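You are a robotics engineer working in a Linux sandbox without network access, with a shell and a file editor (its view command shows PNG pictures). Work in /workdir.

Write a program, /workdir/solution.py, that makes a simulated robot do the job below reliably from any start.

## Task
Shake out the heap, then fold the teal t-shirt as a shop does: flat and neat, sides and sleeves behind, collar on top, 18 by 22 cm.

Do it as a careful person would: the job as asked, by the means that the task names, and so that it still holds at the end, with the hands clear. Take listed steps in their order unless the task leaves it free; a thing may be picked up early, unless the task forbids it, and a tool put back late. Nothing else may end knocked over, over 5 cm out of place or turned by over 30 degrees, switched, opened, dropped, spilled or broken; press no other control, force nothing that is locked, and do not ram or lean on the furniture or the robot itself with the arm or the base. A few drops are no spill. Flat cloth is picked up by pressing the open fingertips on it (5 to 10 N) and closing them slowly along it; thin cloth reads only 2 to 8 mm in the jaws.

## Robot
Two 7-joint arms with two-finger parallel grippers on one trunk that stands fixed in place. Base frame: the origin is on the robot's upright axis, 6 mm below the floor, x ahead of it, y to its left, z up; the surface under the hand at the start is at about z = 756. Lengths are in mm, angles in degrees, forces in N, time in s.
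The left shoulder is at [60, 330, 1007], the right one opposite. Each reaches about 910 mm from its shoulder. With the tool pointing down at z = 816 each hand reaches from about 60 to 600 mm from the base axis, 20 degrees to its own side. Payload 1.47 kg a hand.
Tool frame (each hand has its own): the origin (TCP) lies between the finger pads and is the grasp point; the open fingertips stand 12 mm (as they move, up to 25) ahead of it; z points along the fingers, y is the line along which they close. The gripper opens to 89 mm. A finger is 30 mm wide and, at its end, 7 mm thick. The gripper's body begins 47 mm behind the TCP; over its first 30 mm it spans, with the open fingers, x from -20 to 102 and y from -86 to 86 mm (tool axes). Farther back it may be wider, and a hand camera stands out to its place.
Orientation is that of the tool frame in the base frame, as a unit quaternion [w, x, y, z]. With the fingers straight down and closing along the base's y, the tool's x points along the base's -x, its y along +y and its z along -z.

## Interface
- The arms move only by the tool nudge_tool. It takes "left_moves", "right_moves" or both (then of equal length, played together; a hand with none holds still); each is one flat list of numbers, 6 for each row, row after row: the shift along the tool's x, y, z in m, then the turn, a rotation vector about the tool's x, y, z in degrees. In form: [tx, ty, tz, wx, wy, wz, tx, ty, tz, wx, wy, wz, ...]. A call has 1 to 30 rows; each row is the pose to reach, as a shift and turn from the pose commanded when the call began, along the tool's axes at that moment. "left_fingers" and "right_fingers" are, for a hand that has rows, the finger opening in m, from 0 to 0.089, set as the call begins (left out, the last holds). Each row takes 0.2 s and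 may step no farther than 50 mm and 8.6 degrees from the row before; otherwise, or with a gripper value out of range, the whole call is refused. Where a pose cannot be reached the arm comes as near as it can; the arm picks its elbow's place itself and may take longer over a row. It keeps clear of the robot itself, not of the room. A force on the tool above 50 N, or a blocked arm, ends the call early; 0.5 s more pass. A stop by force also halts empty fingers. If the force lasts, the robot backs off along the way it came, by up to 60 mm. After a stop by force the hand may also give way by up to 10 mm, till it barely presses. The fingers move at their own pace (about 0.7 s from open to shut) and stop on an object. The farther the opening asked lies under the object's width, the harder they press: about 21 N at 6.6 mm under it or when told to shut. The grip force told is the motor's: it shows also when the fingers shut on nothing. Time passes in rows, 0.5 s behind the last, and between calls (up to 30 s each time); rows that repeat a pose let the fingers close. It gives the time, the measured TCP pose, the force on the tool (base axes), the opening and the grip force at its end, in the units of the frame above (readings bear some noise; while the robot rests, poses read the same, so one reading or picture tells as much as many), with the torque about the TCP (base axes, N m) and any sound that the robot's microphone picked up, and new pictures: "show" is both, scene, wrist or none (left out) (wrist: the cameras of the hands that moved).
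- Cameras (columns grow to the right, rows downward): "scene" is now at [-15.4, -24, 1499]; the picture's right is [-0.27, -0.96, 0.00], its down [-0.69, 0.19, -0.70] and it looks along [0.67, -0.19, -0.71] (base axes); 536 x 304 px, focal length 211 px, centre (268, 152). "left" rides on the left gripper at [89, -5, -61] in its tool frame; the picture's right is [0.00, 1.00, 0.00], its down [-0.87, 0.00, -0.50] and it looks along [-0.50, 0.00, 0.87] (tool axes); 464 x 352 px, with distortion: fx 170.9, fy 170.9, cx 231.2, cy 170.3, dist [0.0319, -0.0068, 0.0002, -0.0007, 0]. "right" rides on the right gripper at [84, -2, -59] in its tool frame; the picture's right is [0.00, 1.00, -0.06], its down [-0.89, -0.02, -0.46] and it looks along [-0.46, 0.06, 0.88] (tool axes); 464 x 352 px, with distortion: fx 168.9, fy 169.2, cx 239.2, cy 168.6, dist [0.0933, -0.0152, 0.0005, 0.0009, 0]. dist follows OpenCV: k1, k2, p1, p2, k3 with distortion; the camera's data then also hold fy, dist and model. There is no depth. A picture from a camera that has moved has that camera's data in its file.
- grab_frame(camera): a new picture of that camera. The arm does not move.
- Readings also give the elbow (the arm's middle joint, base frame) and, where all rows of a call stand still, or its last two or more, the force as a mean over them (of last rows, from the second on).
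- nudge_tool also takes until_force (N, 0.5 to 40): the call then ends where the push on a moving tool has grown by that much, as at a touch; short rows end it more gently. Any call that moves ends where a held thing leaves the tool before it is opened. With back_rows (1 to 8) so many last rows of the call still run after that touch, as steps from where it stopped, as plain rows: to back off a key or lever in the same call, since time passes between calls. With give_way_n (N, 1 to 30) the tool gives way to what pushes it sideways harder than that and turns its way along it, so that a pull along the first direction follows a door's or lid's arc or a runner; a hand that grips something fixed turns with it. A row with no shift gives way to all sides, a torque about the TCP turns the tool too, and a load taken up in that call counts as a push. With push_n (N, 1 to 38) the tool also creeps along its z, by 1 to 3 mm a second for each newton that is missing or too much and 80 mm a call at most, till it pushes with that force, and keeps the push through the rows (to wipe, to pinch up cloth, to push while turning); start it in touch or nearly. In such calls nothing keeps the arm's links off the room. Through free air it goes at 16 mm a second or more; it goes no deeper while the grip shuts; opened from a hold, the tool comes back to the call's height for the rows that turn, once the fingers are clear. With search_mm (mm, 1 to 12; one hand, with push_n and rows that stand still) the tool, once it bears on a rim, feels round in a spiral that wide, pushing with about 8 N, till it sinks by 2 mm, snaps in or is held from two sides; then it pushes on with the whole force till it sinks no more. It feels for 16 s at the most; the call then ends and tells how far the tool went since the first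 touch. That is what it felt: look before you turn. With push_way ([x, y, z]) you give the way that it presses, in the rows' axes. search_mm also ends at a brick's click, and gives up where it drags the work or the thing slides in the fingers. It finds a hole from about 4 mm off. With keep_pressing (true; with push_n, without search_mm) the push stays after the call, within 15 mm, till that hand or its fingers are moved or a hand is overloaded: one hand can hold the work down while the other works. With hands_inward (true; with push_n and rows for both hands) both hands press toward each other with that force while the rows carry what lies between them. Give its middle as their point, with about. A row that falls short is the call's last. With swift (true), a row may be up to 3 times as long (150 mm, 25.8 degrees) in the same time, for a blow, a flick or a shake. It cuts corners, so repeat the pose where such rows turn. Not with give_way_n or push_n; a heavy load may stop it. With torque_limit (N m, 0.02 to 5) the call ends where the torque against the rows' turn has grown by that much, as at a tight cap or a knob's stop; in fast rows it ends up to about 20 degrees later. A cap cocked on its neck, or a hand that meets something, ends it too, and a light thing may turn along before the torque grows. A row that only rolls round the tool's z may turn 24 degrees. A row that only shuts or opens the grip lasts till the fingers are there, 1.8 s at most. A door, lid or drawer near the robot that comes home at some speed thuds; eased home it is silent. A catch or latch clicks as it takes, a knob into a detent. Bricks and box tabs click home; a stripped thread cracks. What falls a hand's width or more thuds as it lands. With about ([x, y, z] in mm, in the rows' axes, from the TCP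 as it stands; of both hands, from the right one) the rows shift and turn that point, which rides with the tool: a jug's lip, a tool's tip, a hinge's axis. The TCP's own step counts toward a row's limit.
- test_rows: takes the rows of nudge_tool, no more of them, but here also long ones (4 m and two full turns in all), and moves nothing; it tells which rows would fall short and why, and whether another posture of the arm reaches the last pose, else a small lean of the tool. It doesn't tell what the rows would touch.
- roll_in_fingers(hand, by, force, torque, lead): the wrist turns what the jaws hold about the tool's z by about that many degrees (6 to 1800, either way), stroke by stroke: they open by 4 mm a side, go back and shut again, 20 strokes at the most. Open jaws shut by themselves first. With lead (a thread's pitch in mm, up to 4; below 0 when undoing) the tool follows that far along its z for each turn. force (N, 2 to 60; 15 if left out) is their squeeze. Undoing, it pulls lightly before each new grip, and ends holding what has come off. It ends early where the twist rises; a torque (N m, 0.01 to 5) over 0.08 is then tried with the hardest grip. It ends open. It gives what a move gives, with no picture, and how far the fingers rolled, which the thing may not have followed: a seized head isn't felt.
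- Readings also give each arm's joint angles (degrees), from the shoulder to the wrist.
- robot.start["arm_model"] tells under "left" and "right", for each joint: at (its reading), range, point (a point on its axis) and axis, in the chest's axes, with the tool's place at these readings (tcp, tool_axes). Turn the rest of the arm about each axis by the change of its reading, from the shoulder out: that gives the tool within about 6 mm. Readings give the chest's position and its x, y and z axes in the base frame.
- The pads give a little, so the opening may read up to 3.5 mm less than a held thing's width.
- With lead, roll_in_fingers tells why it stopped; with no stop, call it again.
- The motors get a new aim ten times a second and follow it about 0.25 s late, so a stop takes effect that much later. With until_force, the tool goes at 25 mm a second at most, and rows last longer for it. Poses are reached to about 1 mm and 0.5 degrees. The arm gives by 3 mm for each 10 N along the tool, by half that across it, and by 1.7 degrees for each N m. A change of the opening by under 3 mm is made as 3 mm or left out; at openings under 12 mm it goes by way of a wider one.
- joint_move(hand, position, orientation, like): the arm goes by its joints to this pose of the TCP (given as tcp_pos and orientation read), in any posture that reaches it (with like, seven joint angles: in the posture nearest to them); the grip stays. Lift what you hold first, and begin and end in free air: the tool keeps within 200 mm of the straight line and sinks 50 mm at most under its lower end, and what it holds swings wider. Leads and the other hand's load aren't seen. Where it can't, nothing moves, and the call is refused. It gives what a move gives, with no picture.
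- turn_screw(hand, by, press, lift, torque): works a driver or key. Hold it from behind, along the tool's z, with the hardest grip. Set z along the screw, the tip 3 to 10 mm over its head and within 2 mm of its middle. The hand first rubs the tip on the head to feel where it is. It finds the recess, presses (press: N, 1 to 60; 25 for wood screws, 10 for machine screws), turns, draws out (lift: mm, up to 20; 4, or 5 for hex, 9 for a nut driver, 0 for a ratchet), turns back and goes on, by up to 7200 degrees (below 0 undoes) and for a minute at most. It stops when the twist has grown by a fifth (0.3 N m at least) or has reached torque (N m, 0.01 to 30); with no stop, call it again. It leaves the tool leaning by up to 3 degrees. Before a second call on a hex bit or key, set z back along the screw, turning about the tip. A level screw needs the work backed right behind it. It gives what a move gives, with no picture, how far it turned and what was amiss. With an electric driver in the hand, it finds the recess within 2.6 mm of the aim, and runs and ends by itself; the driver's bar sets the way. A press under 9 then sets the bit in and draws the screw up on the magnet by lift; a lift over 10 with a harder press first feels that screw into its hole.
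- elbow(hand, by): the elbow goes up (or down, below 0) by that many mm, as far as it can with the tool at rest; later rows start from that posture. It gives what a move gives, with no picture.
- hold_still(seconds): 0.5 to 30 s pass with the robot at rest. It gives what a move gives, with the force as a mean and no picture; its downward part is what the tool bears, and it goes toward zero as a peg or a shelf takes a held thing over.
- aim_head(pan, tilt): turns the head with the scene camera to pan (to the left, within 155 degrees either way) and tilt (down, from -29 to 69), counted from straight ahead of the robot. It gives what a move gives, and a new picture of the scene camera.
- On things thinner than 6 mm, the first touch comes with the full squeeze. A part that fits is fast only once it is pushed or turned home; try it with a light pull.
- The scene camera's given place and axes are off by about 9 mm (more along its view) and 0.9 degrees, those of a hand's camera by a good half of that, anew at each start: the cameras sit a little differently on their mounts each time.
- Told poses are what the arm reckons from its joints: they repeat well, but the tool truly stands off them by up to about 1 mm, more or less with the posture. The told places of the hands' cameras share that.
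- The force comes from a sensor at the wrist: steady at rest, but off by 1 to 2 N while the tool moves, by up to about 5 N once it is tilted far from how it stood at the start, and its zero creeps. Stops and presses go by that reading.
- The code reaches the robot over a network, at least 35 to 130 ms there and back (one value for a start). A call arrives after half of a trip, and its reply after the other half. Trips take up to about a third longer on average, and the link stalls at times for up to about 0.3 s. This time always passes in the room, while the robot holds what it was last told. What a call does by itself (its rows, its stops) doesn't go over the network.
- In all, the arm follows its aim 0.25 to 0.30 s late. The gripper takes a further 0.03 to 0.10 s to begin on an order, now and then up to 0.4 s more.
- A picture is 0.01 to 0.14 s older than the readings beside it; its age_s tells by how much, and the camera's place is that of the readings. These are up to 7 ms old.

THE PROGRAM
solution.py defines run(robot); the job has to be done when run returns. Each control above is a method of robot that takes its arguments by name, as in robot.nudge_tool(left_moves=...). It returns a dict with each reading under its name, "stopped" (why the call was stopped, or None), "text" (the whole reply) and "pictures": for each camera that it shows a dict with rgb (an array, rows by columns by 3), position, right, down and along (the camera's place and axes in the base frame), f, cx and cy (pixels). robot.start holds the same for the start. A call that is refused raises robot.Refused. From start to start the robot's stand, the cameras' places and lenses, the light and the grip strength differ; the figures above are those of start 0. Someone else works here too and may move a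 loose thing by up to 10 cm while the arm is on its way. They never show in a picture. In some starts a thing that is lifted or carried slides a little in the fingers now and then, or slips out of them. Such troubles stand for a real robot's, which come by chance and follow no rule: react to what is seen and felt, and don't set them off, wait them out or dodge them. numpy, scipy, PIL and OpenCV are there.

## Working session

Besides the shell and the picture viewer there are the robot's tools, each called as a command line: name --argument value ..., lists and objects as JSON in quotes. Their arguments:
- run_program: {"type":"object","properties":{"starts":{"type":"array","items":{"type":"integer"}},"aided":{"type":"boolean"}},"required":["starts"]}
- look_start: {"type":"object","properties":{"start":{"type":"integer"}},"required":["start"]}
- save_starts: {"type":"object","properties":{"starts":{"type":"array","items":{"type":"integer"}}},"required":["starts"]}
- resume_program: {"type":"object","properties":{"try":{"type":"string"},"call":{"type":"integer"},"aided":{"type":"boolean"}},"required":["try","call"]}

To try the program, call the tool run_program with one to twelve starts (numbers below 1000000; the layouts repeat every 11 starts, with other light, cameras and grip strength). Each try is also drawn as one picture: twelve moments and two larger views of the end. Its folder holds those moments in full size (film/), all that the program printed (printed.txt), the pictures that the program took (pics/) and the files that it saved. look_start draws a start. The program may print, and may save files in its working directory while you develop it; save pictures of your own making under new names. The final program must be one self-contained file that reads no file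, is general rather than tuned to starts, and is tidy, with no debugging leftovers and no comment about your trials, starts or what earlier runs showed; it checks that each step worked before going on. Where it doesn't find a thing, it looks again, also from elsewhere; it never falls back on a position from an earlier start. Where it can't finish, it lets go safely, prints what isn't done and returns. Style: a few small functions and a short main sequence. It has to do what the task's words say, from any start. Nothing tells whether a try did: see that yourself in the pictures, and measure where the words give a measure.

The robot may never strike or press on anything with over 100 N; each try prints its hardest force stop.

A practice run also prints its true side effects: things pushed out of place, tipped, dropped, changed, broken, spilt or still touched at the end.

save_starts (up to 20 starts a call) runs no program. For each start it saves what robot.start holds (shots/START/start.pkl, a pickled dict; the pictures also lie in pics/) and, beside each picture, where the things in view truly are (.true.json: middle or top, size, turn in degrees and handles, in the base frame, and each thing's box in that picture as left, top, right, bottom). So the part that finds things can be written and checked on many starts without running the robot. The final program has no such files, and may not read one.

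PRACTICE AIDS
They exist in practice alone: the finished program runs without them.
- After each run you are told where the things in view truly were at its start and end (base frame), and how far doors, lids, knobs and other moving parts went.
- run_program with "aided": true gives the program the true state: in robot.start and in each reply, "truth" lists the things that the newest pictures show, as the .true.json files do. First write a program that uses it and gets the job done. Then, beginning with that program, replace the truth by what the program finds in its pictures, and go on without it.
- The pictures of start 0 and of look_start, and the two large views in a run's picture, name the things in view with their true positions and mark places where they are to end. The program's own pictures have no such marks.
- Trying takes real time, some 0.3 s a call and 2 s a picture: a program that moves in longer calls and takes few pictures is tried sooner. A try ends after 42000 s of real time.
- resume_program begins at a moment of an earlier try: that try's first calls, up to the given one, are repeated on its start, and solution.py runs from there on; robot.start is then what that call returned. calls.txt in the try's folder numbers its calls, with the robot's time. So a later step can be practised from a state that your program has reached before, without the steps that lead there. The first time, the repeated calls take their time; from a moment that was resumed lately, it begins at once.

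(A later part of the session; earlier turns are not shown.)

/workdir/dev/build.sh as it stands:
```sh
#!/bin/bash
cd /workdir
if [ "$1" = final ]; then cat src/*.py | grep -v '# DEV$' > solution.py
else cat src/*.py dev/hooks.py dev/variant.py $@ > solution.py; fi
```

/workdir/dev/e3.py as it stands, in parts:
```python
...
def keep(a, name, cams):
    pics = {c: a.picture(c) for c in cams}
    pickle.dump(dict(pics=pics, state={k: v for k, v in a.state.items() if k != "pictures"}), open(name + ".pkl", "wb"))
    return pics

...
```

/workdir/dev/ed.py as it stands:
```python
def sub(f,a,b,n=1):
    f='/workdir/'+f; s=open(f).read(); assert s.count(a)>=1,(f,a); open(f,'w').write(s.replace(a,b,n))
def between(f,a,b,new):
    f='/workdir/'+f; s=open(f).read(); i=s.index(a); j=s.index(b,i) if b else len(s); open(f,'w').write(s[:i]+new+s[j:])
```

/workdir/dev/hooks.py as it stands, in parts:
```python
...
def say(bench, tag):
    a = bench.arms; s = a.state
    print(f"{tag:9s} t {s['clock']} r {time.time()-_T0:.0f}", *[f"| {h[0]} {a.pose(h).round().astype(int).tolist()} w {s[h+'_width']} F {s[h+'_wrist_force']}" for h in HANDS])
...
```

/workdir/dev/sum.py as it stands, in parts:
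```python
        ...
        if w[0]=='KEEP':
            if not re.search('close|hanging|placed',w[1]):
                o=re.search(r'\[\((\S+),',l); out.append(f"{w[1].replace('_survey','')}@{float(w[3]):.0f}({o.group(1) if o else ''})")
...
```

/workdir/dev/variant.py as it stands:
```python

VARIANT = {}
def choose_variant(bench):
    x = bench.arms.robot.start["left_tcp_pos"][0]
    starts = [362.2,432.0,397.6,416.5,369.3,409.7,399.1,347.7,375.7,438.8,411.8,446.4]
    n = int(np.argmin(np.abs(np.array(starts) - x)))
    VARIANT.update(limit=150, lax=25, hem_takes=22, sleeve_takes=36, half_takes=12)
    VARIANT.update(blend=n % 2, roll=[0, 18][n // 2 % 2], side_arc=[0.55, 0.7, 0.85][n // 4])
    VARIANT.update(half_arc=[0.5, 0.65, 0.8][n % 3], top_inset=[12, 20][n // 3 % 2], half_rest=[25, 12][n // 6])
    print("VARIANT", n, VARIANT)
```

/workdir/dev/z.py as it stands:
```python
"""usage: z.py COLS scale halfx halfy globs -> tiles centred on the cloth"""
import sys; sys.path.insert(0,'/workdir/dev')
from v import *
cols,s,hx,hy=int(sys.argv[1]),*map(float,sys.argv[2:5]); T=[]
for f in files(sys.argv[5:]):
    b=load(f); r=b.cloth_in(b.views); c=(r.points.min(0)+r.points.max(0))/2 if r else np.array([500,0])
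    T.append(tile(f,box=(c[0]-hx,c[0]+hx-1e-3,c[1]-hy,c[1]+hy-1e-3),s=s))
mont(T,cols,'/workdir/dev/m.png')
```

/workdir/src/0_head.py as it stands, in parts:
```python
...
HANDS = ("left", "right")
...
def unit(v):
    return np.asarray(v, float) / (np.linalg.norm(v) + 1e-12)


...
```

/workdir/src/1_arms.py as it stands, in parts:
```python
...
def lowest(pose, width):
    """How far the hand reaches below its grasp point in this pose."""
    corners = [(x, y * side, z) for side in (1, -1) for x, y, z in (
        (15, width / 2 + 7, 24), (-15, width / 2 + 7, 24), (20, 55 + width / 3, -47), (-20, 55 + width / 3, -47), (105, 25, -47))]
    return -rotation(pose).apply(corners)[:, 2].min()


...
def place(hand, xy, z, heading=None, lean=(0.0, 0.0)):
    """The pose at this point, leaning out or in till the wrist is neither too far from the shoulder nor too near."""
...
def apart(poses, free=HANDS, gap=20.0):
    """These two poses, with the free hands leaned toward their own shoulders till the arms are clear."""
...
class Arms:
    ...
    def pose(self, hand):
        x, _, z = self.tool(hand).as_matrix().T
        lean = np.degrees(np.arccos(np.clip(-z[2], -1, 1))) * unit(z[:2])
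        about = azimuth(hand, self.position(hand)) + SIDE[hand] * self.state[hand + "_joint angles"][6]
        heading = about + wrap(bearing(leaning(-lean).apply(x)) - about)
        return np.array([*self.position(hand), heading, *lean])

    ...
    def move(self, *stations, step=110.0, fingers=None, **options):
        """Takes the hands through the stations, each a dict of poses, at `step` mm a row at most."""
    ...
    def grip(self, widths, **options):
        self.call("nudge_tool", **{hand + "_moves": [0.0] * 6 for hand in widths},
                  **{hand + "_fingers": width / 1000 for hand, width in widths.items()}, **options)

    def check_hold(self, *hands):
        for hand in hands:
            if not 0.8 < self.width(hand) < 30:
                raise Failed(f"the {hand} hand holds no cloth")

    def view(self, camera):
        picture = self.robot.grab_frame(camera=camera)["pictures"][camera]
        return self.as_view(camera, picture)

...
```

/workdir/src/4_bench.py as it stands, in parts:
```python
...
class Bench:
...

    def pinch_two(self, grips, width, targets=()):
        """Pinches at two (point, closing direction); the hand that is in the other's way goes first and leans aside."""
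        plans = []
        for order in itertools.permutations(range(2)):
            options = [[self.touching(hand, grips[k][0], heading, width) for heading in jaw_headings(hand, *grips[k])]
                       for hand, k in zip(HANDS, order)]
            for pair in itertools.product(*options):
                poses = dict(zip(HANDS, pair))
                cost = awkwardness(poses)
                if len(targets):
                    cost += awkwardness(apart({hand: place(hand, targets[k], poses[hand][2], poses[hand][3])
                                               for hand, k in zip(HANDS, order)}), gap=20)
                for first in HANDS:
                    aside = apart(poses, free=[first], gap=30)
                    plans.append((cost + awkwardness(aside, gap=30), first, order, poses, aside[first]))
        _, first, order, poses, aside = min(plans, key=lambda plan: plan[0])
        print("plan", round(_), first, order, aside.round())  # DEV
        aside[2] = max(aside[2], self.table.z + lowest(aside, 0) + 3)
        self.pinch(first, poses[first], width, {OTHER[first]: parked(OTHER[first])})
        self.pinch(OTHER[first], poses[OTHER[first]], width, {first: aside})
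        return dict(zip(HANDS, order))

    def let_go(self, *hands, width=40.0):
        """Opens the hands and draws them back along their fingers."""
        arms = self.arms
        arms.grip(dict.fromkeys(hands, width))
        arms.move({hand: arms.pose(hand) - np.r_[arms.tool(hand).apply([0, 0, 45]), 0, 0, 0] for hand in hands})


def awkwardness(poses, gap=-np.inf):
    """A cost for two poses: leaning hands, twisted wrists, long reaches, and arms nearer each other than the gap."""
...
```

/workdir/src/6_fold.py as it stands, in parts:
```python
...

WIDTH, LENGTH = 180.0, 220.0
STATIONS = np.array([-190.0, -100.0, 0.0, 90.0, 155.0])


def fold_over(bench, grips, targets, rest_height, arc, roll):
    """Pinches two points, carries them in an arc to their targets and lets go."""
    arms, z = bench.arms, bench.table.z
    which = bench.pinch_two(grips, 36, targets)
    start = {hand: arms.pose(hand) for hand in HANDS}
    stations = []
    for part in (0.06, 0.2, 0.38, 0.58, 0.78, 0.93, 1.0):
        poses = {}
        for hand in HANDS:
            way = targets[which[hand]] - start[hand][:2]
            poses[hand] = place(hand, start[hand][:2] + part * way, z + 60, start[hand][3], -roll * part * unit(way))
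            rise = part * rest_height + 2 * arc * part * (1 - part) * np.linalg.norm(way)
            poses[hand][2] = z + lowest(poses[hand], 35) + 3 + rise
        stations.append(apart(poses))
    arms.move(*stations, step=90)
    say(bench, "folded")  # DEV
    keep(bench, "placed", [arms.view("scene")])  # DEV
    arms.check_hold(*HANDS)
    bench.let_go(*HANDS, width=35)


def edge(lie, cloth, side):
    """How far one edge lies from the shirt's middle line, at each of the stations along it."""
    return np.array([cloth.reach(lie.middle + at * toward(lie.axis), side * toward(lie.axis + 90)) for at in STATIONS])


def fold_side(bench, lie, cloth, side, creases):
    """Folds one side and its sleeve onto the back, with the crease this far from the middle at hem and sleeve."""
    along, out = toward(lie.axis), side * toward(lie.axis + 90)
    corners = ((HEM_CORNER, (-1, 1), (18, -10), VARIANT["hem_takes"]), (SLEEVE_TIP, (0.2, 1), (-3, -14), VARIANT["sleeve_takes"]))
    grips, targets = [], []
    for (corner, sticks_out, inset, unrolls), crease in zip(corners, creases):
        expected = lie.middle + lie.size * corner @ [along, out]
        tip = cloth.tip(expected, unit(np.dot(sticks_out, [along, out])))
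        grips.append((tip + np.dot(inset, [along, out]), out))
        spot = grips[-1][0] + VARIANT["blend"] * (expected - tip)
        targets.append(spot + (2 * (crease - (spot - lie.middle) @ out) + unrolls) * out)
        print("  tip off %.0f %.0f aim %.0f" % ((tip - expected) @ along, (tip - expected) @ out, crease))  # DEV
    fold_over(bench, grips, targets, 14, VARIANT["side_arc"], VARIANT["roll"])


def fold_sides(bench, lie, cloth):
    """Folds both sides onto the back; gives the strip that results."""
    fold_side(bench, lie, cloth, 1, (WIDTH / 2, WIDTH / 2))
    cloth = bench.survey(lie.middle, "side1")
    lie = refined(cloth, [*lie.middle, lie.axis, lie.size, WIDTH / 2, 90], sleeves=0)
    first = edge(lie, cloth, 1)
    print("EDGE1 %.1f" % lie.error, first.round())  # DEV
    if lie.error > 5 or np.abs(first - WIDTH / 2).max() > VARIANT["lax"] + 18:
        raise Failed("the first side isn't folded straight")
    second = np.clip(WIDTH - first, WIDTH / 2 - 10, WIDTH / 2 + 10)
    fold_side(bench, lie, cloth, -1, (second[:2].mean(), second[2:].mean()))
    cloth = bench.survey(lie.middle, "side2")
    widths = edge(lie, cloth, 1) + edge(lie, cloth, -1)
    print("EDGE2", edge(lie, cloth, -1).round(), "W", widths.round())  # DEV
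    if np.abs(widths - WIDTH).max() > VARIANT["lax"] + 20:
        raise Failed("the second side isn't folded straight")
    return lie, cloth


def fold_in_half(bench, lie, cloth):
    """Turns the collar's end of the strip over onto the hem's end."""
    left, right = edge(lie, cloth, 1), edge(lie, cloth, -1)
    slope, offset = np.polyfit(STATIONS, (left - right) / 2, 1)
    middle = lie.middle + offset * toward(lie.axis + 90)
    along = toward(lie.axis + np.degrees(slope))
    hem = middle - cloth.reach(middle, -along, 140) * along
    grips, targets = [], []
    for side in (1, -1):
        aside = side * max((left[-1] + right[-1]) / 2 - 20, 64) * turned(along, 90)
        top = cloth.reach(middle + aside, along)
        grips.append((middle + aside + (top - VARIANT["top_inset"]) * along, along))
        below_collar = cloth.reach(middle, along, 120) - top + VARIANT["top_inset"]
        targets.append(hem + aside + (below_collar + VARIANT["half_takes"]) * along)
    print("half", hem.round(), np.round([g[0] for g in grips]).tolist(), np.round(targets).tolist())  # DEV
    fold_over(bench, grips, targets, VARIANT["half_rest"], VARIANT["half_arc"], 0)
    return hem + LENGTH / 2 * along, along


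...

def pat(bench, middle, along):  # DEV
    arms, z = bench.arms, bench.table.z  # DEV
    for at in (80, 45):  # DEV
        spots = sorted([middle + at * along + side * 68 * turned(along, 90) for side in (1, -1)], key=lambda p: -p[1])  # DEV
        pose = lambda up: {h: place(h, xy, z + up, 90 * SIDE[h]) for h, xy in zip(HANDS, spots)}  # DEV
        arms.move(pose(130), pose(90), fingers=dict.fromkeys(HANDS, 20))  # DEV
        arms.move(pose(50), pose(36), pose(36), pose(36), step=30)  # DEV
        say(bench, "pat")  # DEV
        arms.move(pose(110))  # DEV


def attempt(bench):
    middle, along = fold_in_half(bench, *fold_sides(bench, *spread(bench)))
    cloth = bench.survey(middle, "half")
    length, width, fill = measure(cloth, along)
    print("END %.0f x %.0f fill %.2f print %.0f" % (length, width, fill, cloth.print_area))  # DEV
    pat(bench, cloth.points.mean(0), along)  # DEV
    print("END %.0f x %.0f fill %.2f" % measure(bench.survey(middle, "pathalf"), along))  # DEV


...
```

```bash
cd /workdir && sed -i "s/        elif w\[0\]=='pinched': .*/        elif w[0]=='pinched': pass/; s/if not re.search('close|hanging|placed',w\[1\])/if not re.search('close|hanging|placed|diag',w[1])/" dev/sum.py && python3 dev/sum.py 010 && for s in $(seq 0 11); do echo -n "$s: "; grep -E "^(  tip off|EDGE|KEEP.*(side|half))" runs/010_start$s/log.txt | sed 's/KEEP.*, \([0-9]*\).0)\]/top \1/; s/  tip off/off/; s/\. / /g; s/\.\]/]/g' | tr '\n' ';' | sed 's/  */ /g'; echo; done; python3 dev/z.py 9 1.25 235 125 '010_start*/k*side2.pkl' '010_start*/k*_half.pkl'
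```

```text
0: 01@12(0.17) 03_laid@27(0.41) 05_laid@48(0.4) T540 D 08@70(0.68) T357 D 09@94(0.95) FOLD 11_side1@110(0.74) FOLD 13_side2@128(0.54) FOLD 15_half@143(0.27) END 214 x 201 fill 0.94 print 9256 16_pathalf@154(0.28) END 212 x 203 fill 0.96
1: 01@11(0.2) 03_laid@31(0.42) T440 05_laid@57(0.33) 07_laid@76(0.3) T443 09_laid@98(0.39) T497 D 12@118(0.48) 14_laid@131(0.45) T541 D 17@152(0.62) !the shirt could not be spread flat!
2: 01@12(0.2) 03_laid@27(0.4) T522 D D 06@54(0.71) T380 D 07@77(0.95) T368 D 08@98(0.95) FOLD U 10_side1@121(0.77) FOLD 12_side2@141(0.52) FOLD 14_half@158(0.26) END 210 x 188 fill 0.94 print 9124 15_pathalf@169(0.27) END 214 x 188 fill 0.95
3: 01@14(0.2) 03_laid@34(0.41) T524 D D 06@58(0.7) T377 D 07@82(0.96) FOLD 09_side1@100(0.76) FOLD 11_side2@123(0.52) FOLD 13_half@141(0.26) END 202 x 192 fill 0.97 print 9024 14_pathalf@156(0.26) END 204 x 196 fill 0.96
4: 01@11(0.2) 03_laid@29(0.36) T547 D D 06@56(0.7) T360 D 07@80(0.95) SH:l SH:r !the left arm fell short! 08@99(0.91) T304 D 09@125(0.95) !the left hand holds no cloth! 10@136(0.95) SH:l SH:r !the left arm fell short!
5: 01@14(0.2) 03_laid@33(0.37) T480 D D 06@56(0.66) T370 D 07@81(0.95) FOLD 09_side1@96(0.73) FOLD 11_side2@113(0.51) FOLD 13_half@135(0.25) END 204 x 182 fill 0.97 print 8448 14_pathalf@148(0.26) END 204 x 182 fill 0.98
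6: 01@13(0.2) 03_laid@33(0.39) T483 D D 06@57(0.66) T368 D 07@79(0.94) FOLD 09_side1@96(0.75) FOLD 11_side2@119(0.51) FOLD U 13_half@147(0.27) END 217 x 185 fill 0.77 print 1104 14_pathalf@161(0.27) END 221 x 187 fill 0.78
7: 01@14(0.2) 03_laid@34(0.34) T491 D D 06@56(0.67) T373 D 07@80(0.94) SH:l SH:r !the left arm fell short! 08@99(0.89) T327 D 09@122(0.9) T329 D 10@147(0.89) 12_laid@164(0.3) T496 D 15@184(0.68) !the shirt could not be spread flat!
8: 01@13(0.2) 03_laid@33(0.38) T482 D D 06@57(0.65) T334 D 07@84(0.94) SH:l SH:r !the left arm fell short! 08@104(0.94) T351 D 09@132(0.93) T334 D 10@160(0.92) FOLD 12_side1@178(0.75) FOLD 14_side2@200(0.52) FOLD 16_half@224(0.26) END 204 x 196 fill 0.93 print 8620 17_pathalf@237(0.27) END 215 x 194 fill 0.93
9: 01@12(0.2) 03_laid@30(0.43) T481 D D 06@56(0.65) T333 D 07@81(0.94) FOLD 09_side1@100(0.73) FOLD 11_side2@119(0.53) FOLD U 13_half@140(0.28) END 214 x 198 fill 0.82 print 1916 14_pathalf@152(0.29) END 218 x 201 fill 0.81
10: 01@12(0.2) 03_laid@28(0.41) T485 D D 06@53(0.65) T357 D U 07@84(0.92) FOLD 09_side1@104(0.73) FOLD 11_side2@125(0.54) FOLD U 13_half@151(0.28) END 212 x 207 fill 0.95 print 9188 14_pathalf@163(0.29) END 214 x 207 fill 0.96
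11: 01@11(0.17) 03_laid@26(0.4) SH:l 05_laid@44(0.46) T529 D 08@62(0.67) T371 D 09@88(0.95) FOLD U 11_side1@110(0.77) FOLD 13_side2@130(0.55) FOLD 15_half@149(0.27) END 197 x 204 fill 0.95 print 8380 16_pathalf@162(0.27) END 198 x 207 fill 0.95
0: off -9 1 aim 90;off 3 1 aim 90;top 781;EDGE1 1.8 [92 93 89 90 90];off 4 -2 aim 87;off 19 11 aim 90;top 782;EDGE2 [104 109 104 102 104] W [186 194 189 188 189];top 792;top 785;
1: 
2: off 4 -1 aim 90;off 16 7 aim 90;top 778;EDGE1 1.5 [ 99 104 100 104 100];off -6 1 aim 80;off 7 0 aim 80;top 783;EDGE2 [ 87 92 96 99 101] W [179 183 180 183 178];top 807;top 806;
3: off 7 -1 aim 90;off 10 11 aim 90;top 781;EDGE1 1.4 [91 94 93 91 88];off 0 4 aim 87;off 12 -5 aim 89;top 783;EDGE2 [ 95 102 107 108 110] W [179 182 182 176 172];top 814;top 816;
4: off 12 -1 aim 90;off 9 7 aim 90;off 6 -6 aim 90;off -6 -8 aim 90;off 5 -9 aim 90;off -9 -7 aim 90;
5: off 9 -1 aim 90;off -6 11 aim 90;top 771;EDGE1 0.9 [87 83 80 80 77];off 2 4 aim 95;off 9 -5 aim 100;top 775;EDGE2 [105 109 112 116 117] W [175 177 175 178 175];top 802;top 802;
6: off 8 -3 aim 90;off -3 -2 aim 90;top 772;EDGE1 1.4 [87 91 91 92 89];off -7 2 aim 91;off 11 -3 aim 89;top 773;EDGE2 [102 103 108 109 110] W [175 178 180 181 178];top 795;top 801;
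7: off 8 -3 aim 90;off -2 10 aim 90;
8: off 7 -2 aim 90;off -15 -10 aim 90;off 4 -2 aim 90;off -29 -22 aim 90;top 785;EDGE1 1.4 [92 96 95 95 93];off 2 4 aim 86;off 14 -3 aim 86;top 789;EDGE2 [101 99 97 100 96] W [184 183 176 177 168];top 809;top 802;
9: off 8 -1 aim 90;off -6 6 aim 90;top 779;EDGE1 1.5 [87 88 85 83 80];off -4 4 aim 93;off 11 -3 aim 97;top 779;EDGE2 [106 113 119 120 117] W [179 187 189 187 180];top 802;top 801;
10: off 9 0 aim 90;off -17 -6 aim 90;top 783;EDGE1 2.0 [95 97 92 89 84];off -4 4 aim 84;off 15 -1 aim 92;top 785;EDGE2 [107 111 110 111 114] W [191 197 190 189 185];top 801;top 806;
11: off -8 1 aim 90;off 5 -0 aim 90;top 780;EDGE1 1.9 [ 93 100 101 98 93];off 3 -2 aim 84;off 12 11 aim 83;top 786;EDGE2 [103 108 107 104 102] W [186 200 200 193 184];top 811;top 812;
```

View /workdir/dev/m.png

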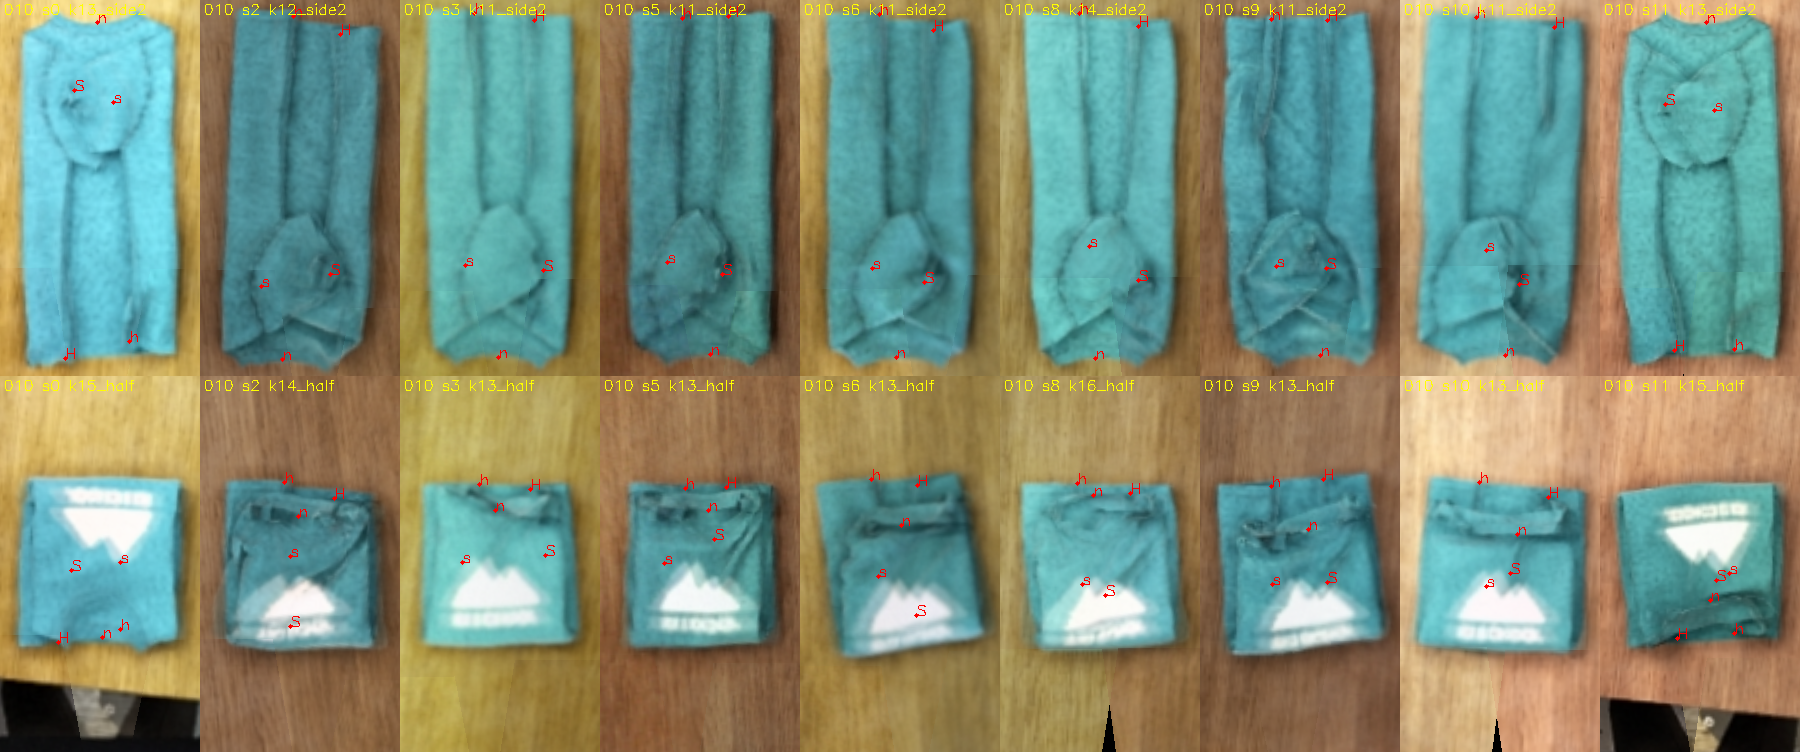

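```bash
cd /workdir && for s in 4 7 8; do grep -B4 -m1 "^Trying" runs/010_start$s/log.txt | cut -c1-250; grep -m2 "^plan" runs/010_start$s/log.txt | tail -1;  done; grep -h -B1 ^SHORT runs/010_start11/log.txt | cut -c1-200; for s in 0 2 3 5 6 8 9 10 11; do echo -n "$s: "; grep "^folded" runs/010_start$s/log.txt | grep -o " w [0-9.]*" | tr -d '\nw'; grep "^half" runs/010_start$s/log.txt; done; python3 dev/h.py 8 '010_start[02358]/k*_half.pkl' '010_start1[01]/k*_half.pkl' '010_start6/k*_half.pkl'
```

```text
pinched   t 88.9 r 824 | l [390, -235, 789, 0, 13, -22] w 3.1 F [0.4, -0.1, 4.6] | r [674, -142, 786, 0, 0, 0] w 3.6 F [-0.7, 0.5, 6.0]
   >> 91.2 left hand out of reach, approached as far as the arm can: row 3 (row 3: the arm would meet the other arm; short by 13.0 mm and 1.0 degrees)
SHORT 91.2 left [  -1. -173.   68.    0.    9.  -13.] [390.  25. 800.  -0.   0.   0.] [10.3, 26.6, 48.1, 114.4, -33.4, 35.5, 77.6]
SHORT 91.2 right [  0. -55.  15.  -0.  -0.  -0.] [673. -57. 800.  -0.   0.   0.] [35.6, 47.6, -23.5, 76.1, 19.8, 60.6, 9.6]
Trying again: the left arm fell short
plan 222 left (1, 0) [ 389. -236.  786.   -0.   13.  -22.]
pinched   t 89.5 r 825 | l [386, -243, 779, 0, 12, -22] w 3.2 F [0.5, -0.4, 2.9] | r [659, -144, 775, 0, 0, 0] w 2.3 F [-0.9, -0.6, 5.9]
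   >> 92.0 left hand out of reach, approached as far as the arm can: row 4 (row 4: the arm would meet the other arm; short by 31.0 mm and 5.0 degrees)
SHORT 92.0 left [  -1. -137.   71.   -0.    6.    1.] [385.   6. 797.  -0.   0. -18.] [13.5, 19.4, 41.0, 122.0, -15.3, 26.1, 63.3]
SHORT 92.0 right [ -5. -33.  14.  -0.   1.   7.] [667. -67. 798.  -0.  -2. -18.] [41.5, 51.8, -27.9, 70.6, 13.5, 66.8, 16.7]
Trying again: the left arm fell short
plan 221 left (1, 0) [ 386. -243.  777.   -0.   12.  -22.]
pinched   t 94.2 r 868 | l [428, -232, 784, 3, 16, -25] w 3.5 F [0.2, -0.2, 3.6] | r [689, -142, 783, 2, 0, 0] w 3.1 F [0.1, 0.4, 5.7]
   >> 96.5 left hand out of reach, approached as far as the arm can: row 3 (row 3: the arm would meet the other arm; short by 42.0 mm and 4.0 degrees)
SHORT 96.5 left [   5. -171.   52.    0.   14.  -19.] [420.  -8. 796.   3.   0.   0.] [26.4, 29.0, 28.6, 111.7, -33.0, 21.1, 80.4]
SHORT 96.5 right [  2. -50.  19.  -0.  -0.  -0.] [685. -62. 796.   2.   0.   0.] [37.2, 51.5, -28.5, 71.2, 24.8, 63.5, 4.5]
Trying again: the left arm fell short
plan 232 left (1, 0) [ 428. -232.  782.    2.   16.  -25.]
pinched   t 36.6 r 246 | l [532, 2, 783, -109, 0, 0] w 3.6 F [-1.6, 0.5, 6.3] | r [382, -410, 1091, -14, -1, 0] w 40.0 F [-0.2, 0.2, 0.1]
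SHORT 43.9 left [-6.  5. -6.  1. -1.  0.] [547. 286. 806. -60.   0.   0.] [19.0, 18.1, -14.4, 124.5, 6.6, 38.8, -59.5]
0:   3.2  3.6  2.3  3.6  2.0  2.3half [327.   5.] [[728.0, 85.0], [734.0, -64.0]] [[359.0, 80.0], [357.0, -69.0]]
2:   2.4  2.4  4.1  2.4  1.5  4.1half [712. -18.] [[307.0, -68.0], [298.0, 70.0]] [[667.0, -85.0], [690.0, 52.0]]
3:   2.2  3.3  3.7  3.0  3.7  4.4half [765.   8.] [[354.0, -59.0], [357.0, 73.0]] [[732.0, -58.0], [730.0, 74.0]]
5:   2.9  3.1  3.1  2.9  3.1  3.6half [723.  -1.] [[311.0, -67.0], [326.0, 68.0]] [[694.0, -68.0], [681.0, 67.0]]
6:   3.6  3.3  3.3  2.7  2.1  4.8half [721.  -8.] [[314.0, -79.0], [310.0, 59.0]] [[690.0, -78.0], [692.0, 61.0]]
8:   3.1  3.1  2.4  3.1  2.4  3.5half [722. -12.] [[317.0, -83.0], [307.0, 45.0]] [[689.0, -77.0], [695.0, 51.0]]
9:   3.3  3.3  3.5  2.4  2.4  3.5half [696.   2.] [[289.0, -80.0], [302.0, 61.0]] [[670.0, -69.0], [650.0, 71.0]]
10:   3.5  2.8  2.5  2.0  3.2  4.0half [702.  -8.] [[302.0, -65.0], [310.0, 80.0]] [[661.0, -79.0], [664.0, 66.0]]
11:   2.9  2.9  2.3  3.6  4.4  3.6half [334.   5.] [[724.0, 82.0], [734.0, -62.0]] [[374.0, 77.0], [367.0, -67.0]]
```

View /workdir/dev/m.png

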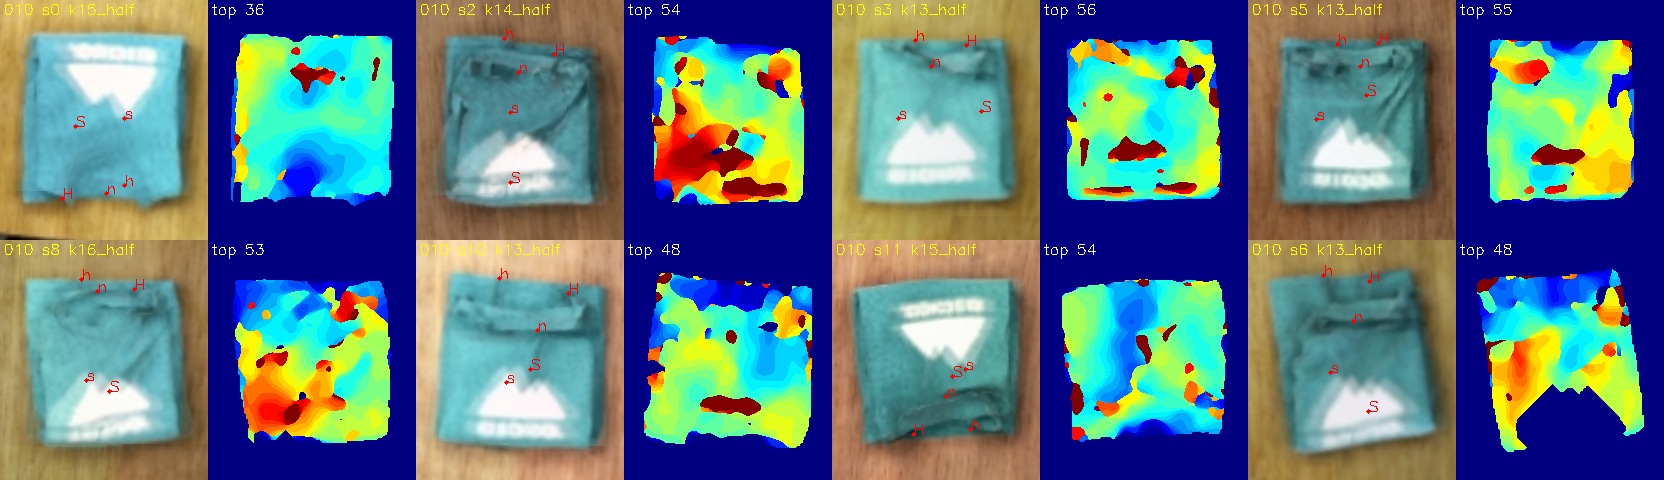

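```bash
cd /workdir
cat > /tmp/ed3.py <<'EOF'
from ed import *
between('src/6_fold.py','WIDTH, LENGTH','def edge','''WIDTH, LENGTH = 180.0, 220.0
STRIP = 172.0
STATIONS = np.array([-190.0, -100.0, 0.0, 90.0, 155.0])


def fold_over(bench, grips, targets, rest_height, arc, gap, wipe, roll=0):
    """Pinches two points, carries them in an arc to their targets and lets go."""
    arms, z = bench.arms, bench.table.z
    which = bench.pinch_two(grips, 36, targets, gap)
    start = {hand: arms.pose(hand) for hand in HANDS}

    def station(part, onward=0.0, height=rest_height):
        poses = {}
        for hand in HANDS:
            way = targets[which[hand]] - start[hand][:2]
            xy = start[hand][:2] + part * way + onward * unit(way)
            poses[hand] = place(hand, xy, z + 60, start[hand][3], -roll * which[hand] * part * unit(way))
            rise = part * height + 2 * arc * part * (1 - part) * np.linalg.norm(way)
            poses[hand][2] = z + lowest(poses[hand], 35) + 3 + rise
        return apart(poses, gap=gap)

    arms.move(*map(station, (0.06, 0.2, 0.38, 0.58, 0.78, 0.93, 1.0)), step=90)
    say(bench, "folded")  # DEV
    keep(bench, "placed", [arms.view("left")])  # DEV
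    arms.check_hold(*HANDS)
    if wipe:
        arms.grip(dict.fromkeys(HANDS, wipe[0]))
        arms.move(station(1, wipe[1], wipe[2]), station(1, wipe[1] + 10, wipe[2] + 40), step=30)
    else:
        bench.let_go(*HANDS, width=35)


''')
sub('src/6_fold.py','14, VARIANT["side_arc"], VARIANT["roll"])','14, 0.7, 60, VARIANT["side_wipe"], VARIANT["roll"])')
sub('src/6_fold.py','VARIANT["half_arc"], 0)','VARIANT["half_arc"], 18, VARIANT["half_wipe"])')
s=open('/workdir/src/6_fold.py').read()
i,j=s.index('def fold_sides'),s.index('def fold_in_half')
s=s[:i]+s[i:j].replace('WIDTH','STRIP')+s[j:]
s=s[:s.index('def pat(')]+s[s.index('def attempt'):]
s=''.join(l for l in s.splitlines(True) if 'pat(' not in l and 'pathalf' not in l)
s=s.replace('- 20, 64)','- 20, 65)')
open('/workdir/src/6_fold.py','w').write(s)
sub('src/4_bench.py','targets=()):','targets=(), gap=40.0):')
sub('src/4_bench.py','aside = apart(poses, free=[first], gap=30)','aside = apart(poses, free=[first], gap=gap)')
sub('src/4_bench.py','awkwardness(aside, gap=30)','awkwardness(aside, gap)')
sub('src/4_bench.py','order)}), gap=20)','order)}, gap=gap), gap)')
between('dev/variant.py','    VARIANT.update(limit','    print','''    VARIANT.update(limit=120, lax=25, hem_takes=22, sleeve_takes=36, half_takes=-5, blend=0.5)
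    VARIANT.update([dict(side_wipe=None, roll=25), dict(side_wipe=(30, 50, 10), roll=0), dict(side_wipe=(30, 50, 10), roll=20)][n // 4])
    VARIANT.update(half_arc=[0.55, 0.8][n // 6])
    VARIANT.update([dict(top_inset=12, half_rest=22, half_wipe=(45, 85, 8)), dict(top_inset=3, half_rest=22, half_wipe=(45, 85, 8)),
                    dict(top_inset=3, half_rest=40, half_wipe=None), dict(top_inset=12, half_rest=30, half_wipe=(22, 85, 15)),
                    dict(top_inset=7, half_rest=26, half_wipe=(35, 85, 12)), dict(top_inset=7, half_rest=75, half_wipe=None)][n % 6])
''')
EOF
PYTHONPATH=dev python3 /tmp/ed3.py; dev/build.sh; for f in "9 0" "9 1" "5 1"; do python3 dev/mock.py $f 2>&1 | cut -c1-150 | grep -E '^(plan|folded|END|TIGHT|J7|Try|Trace|[A-Za-z]*Error)' | sed 's/F \[0.0, 0.0, 0.0\]//g'; done
```

```text
plan 108 left (0, 1) [629.  36. 782. -96.   0.   0.]
plan 190 left (1, 0) [598. 230. 783.   0.   0.   0.]
folded    t 79.5 r 3 | l [600, -23, 804, 0, 0, 20] w 4  | r [312, 49, 797, 0, 14, 21] w 4 
plan 191 left (0, 1) [ 315. -146.  783.    0.    0.    0.]
folded    t 95.1 r 3 | l [313, -42, 797, 0, 14, -21] w 4  | r [601, 29, 804, 0, 0, -20] w 4 
plan 211 left (0, 1) [707.  69. 783.  90.   0.   0.]
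folded    t 111.5 r 4 | l [303, 69, 813, 90, 0, 0] w 4  | r [304, -69, 813, -90, 0, 0] w 4 
END 216 x 178 fill 1.00 print 5080
plan 100 left (1, 0) [350.  37. 782. -84.   0.   0.]
plan 238 left (1, 0) [ 420. -229.  783.    0.   19.  -29.]
folded    t 80.1 r 3 | l [419, 23, 804, 0, 0, -20] w 4  | r [708, -49, 798, 0, 2, 1] w 4 
plan 240 right (0, 1) [420. 231. 783.   0.  19.  29.]
folded    t 96.3 r 3 | l [708, 44, 798, 0, 2, -1] w 4  | r [419, -30, 804, 0, 0, 20] w 4 
plan 181 left (1, 0) [313.  71. 783.  90.   0.   0.]
folded    t 112.5 r 4 | l [717, 70, 814, 90, 2, -1] w 4  | r [716, -71, 814, -90, 2, 1] w 4 
END 216 x 180 fill 0.99 print 5116
plan 100 left (1, 0) [350.  36. 782. -84.   0.   0.]
plan 238 left (1, 0) [ 421. -230.  783.   -0.   19.  -29.]
folded    t 79.9 r 3 | l [420, 24, 797, 0, 0, 0] w 4  | r [706, -49, 797, 0, 0, 0] w 4 
plan 240 right (0, 1) [420. 231. 783.  -0.  19.  29.]
folded    t 96.1 r 3 | l [708, 44, 798, 0, 2, -1] w 4  | r [419, -30, 797, 0, 0, 0] w 4 
plan 185 left (1, 0) [308.  70. 783.  90.   0.   0.]
folded    t 111.7 r 4 | l [722, 70, 859, 90, 4, -1] w 4  | r [722, -70, 859, -90, 4, 1] w 4 
END 218 x 180 fill 0.98 print 5092
```

run_program --starts '[0,1,2,3,4,5,6,7,8,9,10,11]' --aided true

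```text
start 0: the program ran to its end; ended at 163 s after 98 calls; force stops 0; side effects: none; picture: runs/011_start0/film.png
truly, at the start (base frame, mm): teal t-shirt middle [614.0, -243.0, 793.0], its own corners (two of the hem, then the upper outer ends) [[540.0, -202.0, 757.0], [579.0, -228.0, 758.0], [669.0, -261.0, 757.0], [576.0, -170.0, 757.0]], the middle of its top edge [630.0, -207.0, 757.0], 17% lying open
truly, at the end (base frame, mm): teal t-shirt middle [409.0, 15.0, 768.0], its own corners (two of the hem, then the upper outer ends) [[329.0, 6.0, 762.0], [322.0, 50.0, 767.0], [391.0, -9.0, 767.0], [389.0, 68.0, 765.0]], the middle of its top edge [301.0, 15.0, 757.0], 27% lying open

start 1: the program ran to its end; ended at 134 s after 76 calls; force stops 0; side effects: none; picture: runs/011_start1/film.png
truly, at the start (base frame, mm): teal t-shirt middle [576.0, -271.0, 787.0], its own corners (two of the hem, then the upper outer ends) [[495.0, -270.0, 755.0], [567.0, -265.0, 755.0], [610.0, -376.0, 755.0], [528.0, -190.0, 755.0]], the middle of its top edge [659.0, -303.0, 757.0], 20% lying open
truly, at the end (base frame, mm): teal t-shirt middle [483.0, 3.0, 761.0], its own corners (two of the hem, then the upper outer ends) [[700.0, 26.0, 768.0], [700.0, -34.0, 769.0], [413.0, 48.0, 768.0], [381.0, -22.0, 781.0]], the middle of its top edge [286.0, -15.0, 756.0], 52% lying open

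start 2: the program ran to its end; ended at 150 s after 87 calls; force stops 0; side effects: none; picture: runs/011_start2/film.png
truly, at the start (base frame, mm): teal t-shirt middle [616.0, -117.0, 785.0], its own corners (two of the hem, then the upper outer ends) [[536.0, -133.0, 753.0], [606.0, -112.0, 753.0], [673.0, -211.0, 753.0], [550.0, -49.0, 753.0]], the middle of its top edge [703.0, -129.0, 755.0], 20% lying open
truly, at the end (base frame, mm): teal t-shirt middle [477.0, 2.0, 760.0], its own corners (two of the hem, then the upper outer ends) [[702.0, 9.0, 768.0], [690.0, -31.0, 772.0], [388.0, 46.0, 761.0], [381.0, -48.0, 778.0]], the middle of its top edge [279.0, 10.0, 754.0], 50% lying open

start 3: the program ran to its end; ended at 145 s after 74 calls; force stops 0; side effects: none; picture: runs/011_start3/film.png
truly, at the start (base frame, mm): teal t-shirt middle [616.0, -201.0, 790.0], its own corners (two of the hem, then the upper outer ends) [[535.0, -198.0, 758.0], [607.0, -194.0, 758.0], [650.0, -306.0, 758.0], [568.0, -119.0, 758.0]], the middle of its top edge [698.0, -233.0, 760.0], 20% lying open
truly, at the end (base frame, mm): teal t-shirt middle [516.0, 5.0, 765.0], its own corners (two of the hem, then the upper outer ends) [[735.0, 19.0, 778.0], [731.0, -39.0, 775.0], [432.0, 56.0, 769.0], [416.0, -41.0, 777.0]], the middle of its top edge [319.0, 15.0, 759.0], 50% lying open

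start 4: the program ran to its end; ended at 146 s after 84 calls; force stops 0; side effects: none; picture: runs/011_start4/film.png
truly, at the start (base frame, mm): teal t-shirt middle [600.0, -184.0, 792.0], its own corners (two of the hem, then the upper outer ends) [[519.0, -192.0, 760.0], [590.0, -179.0, 760.0], [646.0, -284.0, 760.0], [542.0, -109.0, 760.0]], the middle of its top edge [685.0, -206.0, 762.0], 20% lying open
truly, at the end (base frame, mm): teal t-shirt middle [610.0, -10.0, 775.0], its own corners (two of the hem, then the upper outer ends) [[716.0, -5.0, 774.0], [719.0, -51.0, 772.0], [606.0, 39.0, 791.0], [548.0, -53.0, 776.0]], the middle of its top edge [686.0, -20.0, 790.0], 25% lying open

start 5: the program ran to its end; ended at 177 s after 114 calls; force stops 0; side effects: none; picture: runs/011_start5/film.png
truly, at the start (base frame, mm): teal t-shirt middle [609.0, -190.0, 780.0], its own corners (two of the hem, then the upper outer ends) [[690.0, -179.0, 748.0], [619.0, -195.0, 748.0], [559.0, -92.0, 748.0], [670.0, -263.0, 748.0]], the middle of its top edge [523.0, -172.0, 750.0], 20% lying open
truly, at the end (base frame, mm): teal t-shirt middle [575.0, 10.0, 753.0], its own corners (two of the hem, then the upper outer ends) [[492.0, -32.0, 761.0], [664.0, -245.0, 760.0], [396.0, -119.0, 756.0], [656.0, 277.0, 761.0]], the middle of its top edge [462.0, 132.0, 749.0], 62% lying open

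start 6: the program ran to its end; ended at 137 s after 82 calls; force stops 0; side effects: none; picture: runs/011_start6/film.png
truly, at the start (base frame, mm): teal t-shirt middle [602.0, -182.0, 780.0], its own corners (two of the hem, then the upper outer ends) [[682.0, -170.0, 748.0], [612.0, -187.0, 748.0], [551.0, -84.0, 748.0], [663.0, -254.0, 748.0]], the middle of its top edge [516.0, -164.0, 750.0], 20% lying open
truly, at the end (base frame, mm): teal t-shirt middle [618.0, -9.0, 761.0], its own corners (two of the hem, then the upper outer ends) [[703.0, -9.0, 762.0], [704.0, -36.0, 756.0], [627.0, 20.0, 760.0], [654.0, -4.0, 754.0]], the middle of its top edge [736.0, -28.0, 749.0], 26% lying open

start 7: the program ran to its end; ended at 141 s after 84 calls; force stops 0; side effects: none; picture: runs/011_start7/film.png
truly, at the start (base frame, mm): teal t-shirt middle [602.0, -129.0, 782.0], its own corners (two of the hem, then the upper outer ends) [[523.0, -144.0, 751.0], [592.0, -125.0, 751.0], [658.0, -225.0, 750.0], [539.0, -60.0, 750.0]], the middle of its top edge [690.0, -143.0, 752.0], 20% lying open
truly, at the end (base frame, mm): teal t-shirt middle [520.0, -10.0, 753.0], its own corners (two of the hem, then the upper outer ends) [[284.0, 143.0, 751.0], [323.0, -171.0, 760.0], [603.0, -247.0, 756.0], [617.0, 233.0, 752.0]], the middle of its top edge [700.0, -15.0, 751.0], 91% lying open

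start 8: the program ran to its end; ended at 147 s after 86 calls; force stops 0; side effects: none; picture: runs/011_start8/film.png
truly, at the start (base frame, mm): teal t-shirt middle [572.0, -233.0, 788.0], its own corners (two of the hem, then the upper outer ends) [[653.0, -230.0, 756.0], [581.0, -239.0, 756.0], [532.0, -130.0, 756.0], [624.0, -311.0, 756.0]], the middle of its top edge [488.0, -205.0, 758.0], 20% lying open
truly, at the end (base frame, mm): teal t-shirt middle [402.0, -33.0, 764.0], its own corners (two of the hem, then the upper outer ends) [[334.0, 248.0, 768.0], [555.0, 98.0, 757.0], [476.0, -209.0, 756.0], [479.0, -34.0, 764.0]], the middle of its top edge [331.0, -217.0, 760.0], 55% lying open

start 9: the program ran to its end; ended at 149 s after 83 calls; force stops 0; side effects: none; picture: runs/011_start9/film.png
truly, at the start (base frame, mm): teal t-shirt middle [561.0, -248.0, 780.0], its own corners (two of the hem, then the upper outer ends) [[642.0, -248.0, 748.0], [570.0, -255.0, 748.0], [524.0, -144.0, 748.0], [611.0, -328.0, 748.0]], the middle of its top edge [478.0, -218.0, 750.0], 20% lying open
truly, at the end (base frame, mm): teal t-shirt middle [598.0, -4.0, 761.0], its own corners (two of the hem, then the upper outer ends) [[676.0, 20.0, 756.0], [673.0, -29.0, 755.0], [603.0, 27.0, 767.0], [562.0, 40.0, 761.0]], the middle of its top edge [718.0, -1.0, 748.0], 27% lying open

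start 10: the program ran to its end; ended at 148 s after 94 calls; force stops 0; side effects: none; picture: runs/011_start10/film.png
truly, at the start (base frame, mm): teal t-shirt middle [593.0, -212.0, 785.0], its own corners (two of the hem, then the upper outer ends) [[512.0, -217.0, 753.0], [584.0, -206.0, 753.0], [636.0, -314.0, 753.0], [538.0, -135.0, 753.0]], the middle of its top edge [678.0, -237.0, 755.0], 20% lying open
truly, at the end (base frame, mm): teal t-shirt middle [609.0, 6.0, 767.0], its own corners (two of the hem, then the upper outer ends) [[705.0, 16.0, 768.0], [700.0, -24.0, 764.0], [611.0, 26.0, 764.0], [585.0, 13.0, 761.0]], the middle of its top edge [733.0, 5.0, 761.0], 26% lying open

start 11: the program ran to its end; ended at 144 s after 89 calls; force stops 0; side effects: none; picture: runs/011_start11/film.png
truly, at the start (base frame, mm): teal t-shirt middle [615.0, -243.0, 793.0], its own corners (two of the hem, then the upper outer ends) [[541.0, -202.0, 757.0], [579.0, -228.0, 758.0], [669.0, -261.0, 757.0], [576.0, -170.0, 757.0]], the middle of its top edge [630.0, -207.0, 757.0], 17% lying open
truly, at the end (base frame, mm): teal t-shirt middle [566.0, 19.0, 763.0], its own corners (two of the hem, then the upper outer ends) [[360.0, -2.0, 765.0], [357.0, 39.0, 771.0], [653.0, -2.0, 775.0], [658.0, 76.0, 775.0]], the middle of its top edge [759.0, 3.0, 757.0], 51% lying open; black light hub middle [1018.0, -64.0, 790.0], turned 84.0 degrees; red model lodge middle [1035.0, 97.0, 828.0], turned 84.0 degrees; green model mill middle [1047.0, 210.0, 830.0], turned 84.0 degrees; brown project board middle [1123.0, -75.0, 775.0], turned 84.0 degrees; blue model chapel middle [989.0, -337.0, 837.0], turned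 84.0 degrees
```

```bash
cd /workdir && cat > dev/edges.sh <<'EOF'
#!/bin/bash
for d in $(ls -d /workdir/runs/$1_start* | sort -V); do echo -n "${d##*start}: "; grep -E "^(EDGE|KEEP.*(side|half))" $d/log.txt | sed 's/KEEP.*, \([0-9]*\).0)\]/\1/; s/EDGE2.*W/W/; s/EDGE1/E/; s/\. / /g; s/\.\]/]/g' | tr '\n' ';' | sed 's/  */ /g'; echo; done
EOF
chmod +x dev/edges.sh; python3 dev/sum.py 011; dev/edges.sh 011; grep -h "^TIGHT" runs/011_start*/log.txt | cut -c1-140;  python3 dev/z.py 8 1.25 235 125 '011_start*/k*side2.pkl' '011_start*/k*_half.pkl'
```

```text
0: 01@12(0.17) 03_laid@27(0.36) 05_laid@49(0.39) T543 D 08@72(0.7) T370 D 09@98(0.96) FOLD 11_side1@116(0.75) FOLD U 13_side2@143(0.52) FOLD U 15_half@163(0.27) END 223 x 193 fill 0.91 print 9216
1: 01@12(0.2) 03_laid@31(0.38) T489 D D U 06@57(0.64) T361 D 07@80(0.94) FOLD U 09_side1@108(0.71) FOLD 11_side2@125(0.51) !the left hand holds no cloth!
2: 01@12(0.2) 03_laid@27(0.36) T474 D D 06@50(0.65) T358 D 07@72(0.94) T365 D 08@94(0.95) FOLD 10_side1@116(0.74) FOLD 12_side2@141(0.49) !the left hand holds no cloth!
3: 01@13(0.2) 03_laid@34(0.45) T528 D D 06@59(0.68) T375 D 07@85(0.94) FOLD 09_side1@108(0.73) FOLD 11_side2@132(0.49) !the left hand holds no cloth!
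4: 01@11(0.2) 03_laid@30(0.35) T488 D D 06@54(0.64) T370 D U 07@81(0.94) FOLD 09_side1@100(0.73) FOLD 11_side2@117(0.5) FOLD U U 13_half@146(0.25) END 206 x 186 fill 0.93 print 8936
5: 01@12(0.2) 03_laid@26(0.35) T477 D D 06@49(0.67) T362 D 07@72(0.95) FOLD 09_side1@88(0.72) FOLD 11_side2@105(0.48) !the left hand holds no cloth! 12@117(0.49) 14_laid@131(0.45) T448 SH:l 16_laid@150(0.45) T527 D D 19@173(0.62) !the shirt could not be spread flat!
6: 01@14(0.2) 03_laid@30(0.37) T479 D D 06@52(0.64) T363 D 07@76(0.94) FOLD 09_side1@93(0.71) FOLD 11_side2@111(0.49) FOLD U 13_half@137(0.26) END 232 x 180 fill 0.91 print 9952
7: 01@12(0.2) 03_laid@29(0.42) T466 D D 06@50(0.63) T363 D 07@73(0.9) 09_laid@89(0.39) T532 D 12@113(0.62) T360 D 13@138(0.91) !the shirt could not be spread flat!
8: 01@13(0.2) 03_laid@32(0.36) T478 D D 06@58(0.64) T369 D 07@86(0.92) 09_laid@101(0.31) T430 11_laid@123(0.28) T491 D 14@143(0.55) !the shirt could not be spread flat!
9: 01@13(0.2) 03_laid@32(0.4) T487 D D 06@56(0.66) T354 D 07@79(0.94) FOLD U 09_side1@101(0.73) FOLD 11_side2@122(0.5) FOLD U 13_half@149(0.27) END 227 x 192 fill 0.89 print 8636
10: 01@12(0.2) 03_laid@31(0.34) T474 D D 06@54(0.67) T356 D U 07@84(0.93) FOLD 09_side1@104(0.71) FOLD 11_side2@126(0.49) FOLD 13_half@148(0.26) END 222 x 180 fill 0.92 print 10072
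11: 01@12(0.17) 03_laid@25(0.43) 05_laid@45(0.48) T532 D 08@65(0.68) T364 D 09@90(0.95) FOLD 11_side1@109(0.74) FOLD U 13_side2@132(0.51) !the right hand holds no cloth!
0: 778;E 1.6 [89 92 91 92 91];786;W [170 184 187 185 184];796;
1: 783;E 1.6 [81 80 81 77 75];785;W [174 177 183 183 181];
2: 779;E 1.3 [83 88 89 88 84];783;W [169 171 172 170 165];
3: 781;E 1.2 [88 88 89 90 85];785;W [164 171 175 177 171];
4: 787;E 1.3 [98 90 83 82 77];796;W [177 177 178 179 161];806;
5: 774;E 1.3 [84 82 82 82 78];777;W [162 164 170 169 162];
6: 777;E 1.4 [85 83 79 72 67];783;W [171 172 172 171 163];785;
7: 
8: 
9: 770;E 1.5 [84 85 88 86 80];779;W [173 176 179 173 167];786;
10: 788;E 2.1 [79 84 86 84 77];785;W [168 177 177 174 161];801;
11: 779;E 1.7 [83 92 91 91 91];781;W [159 174 184 188 178];
```

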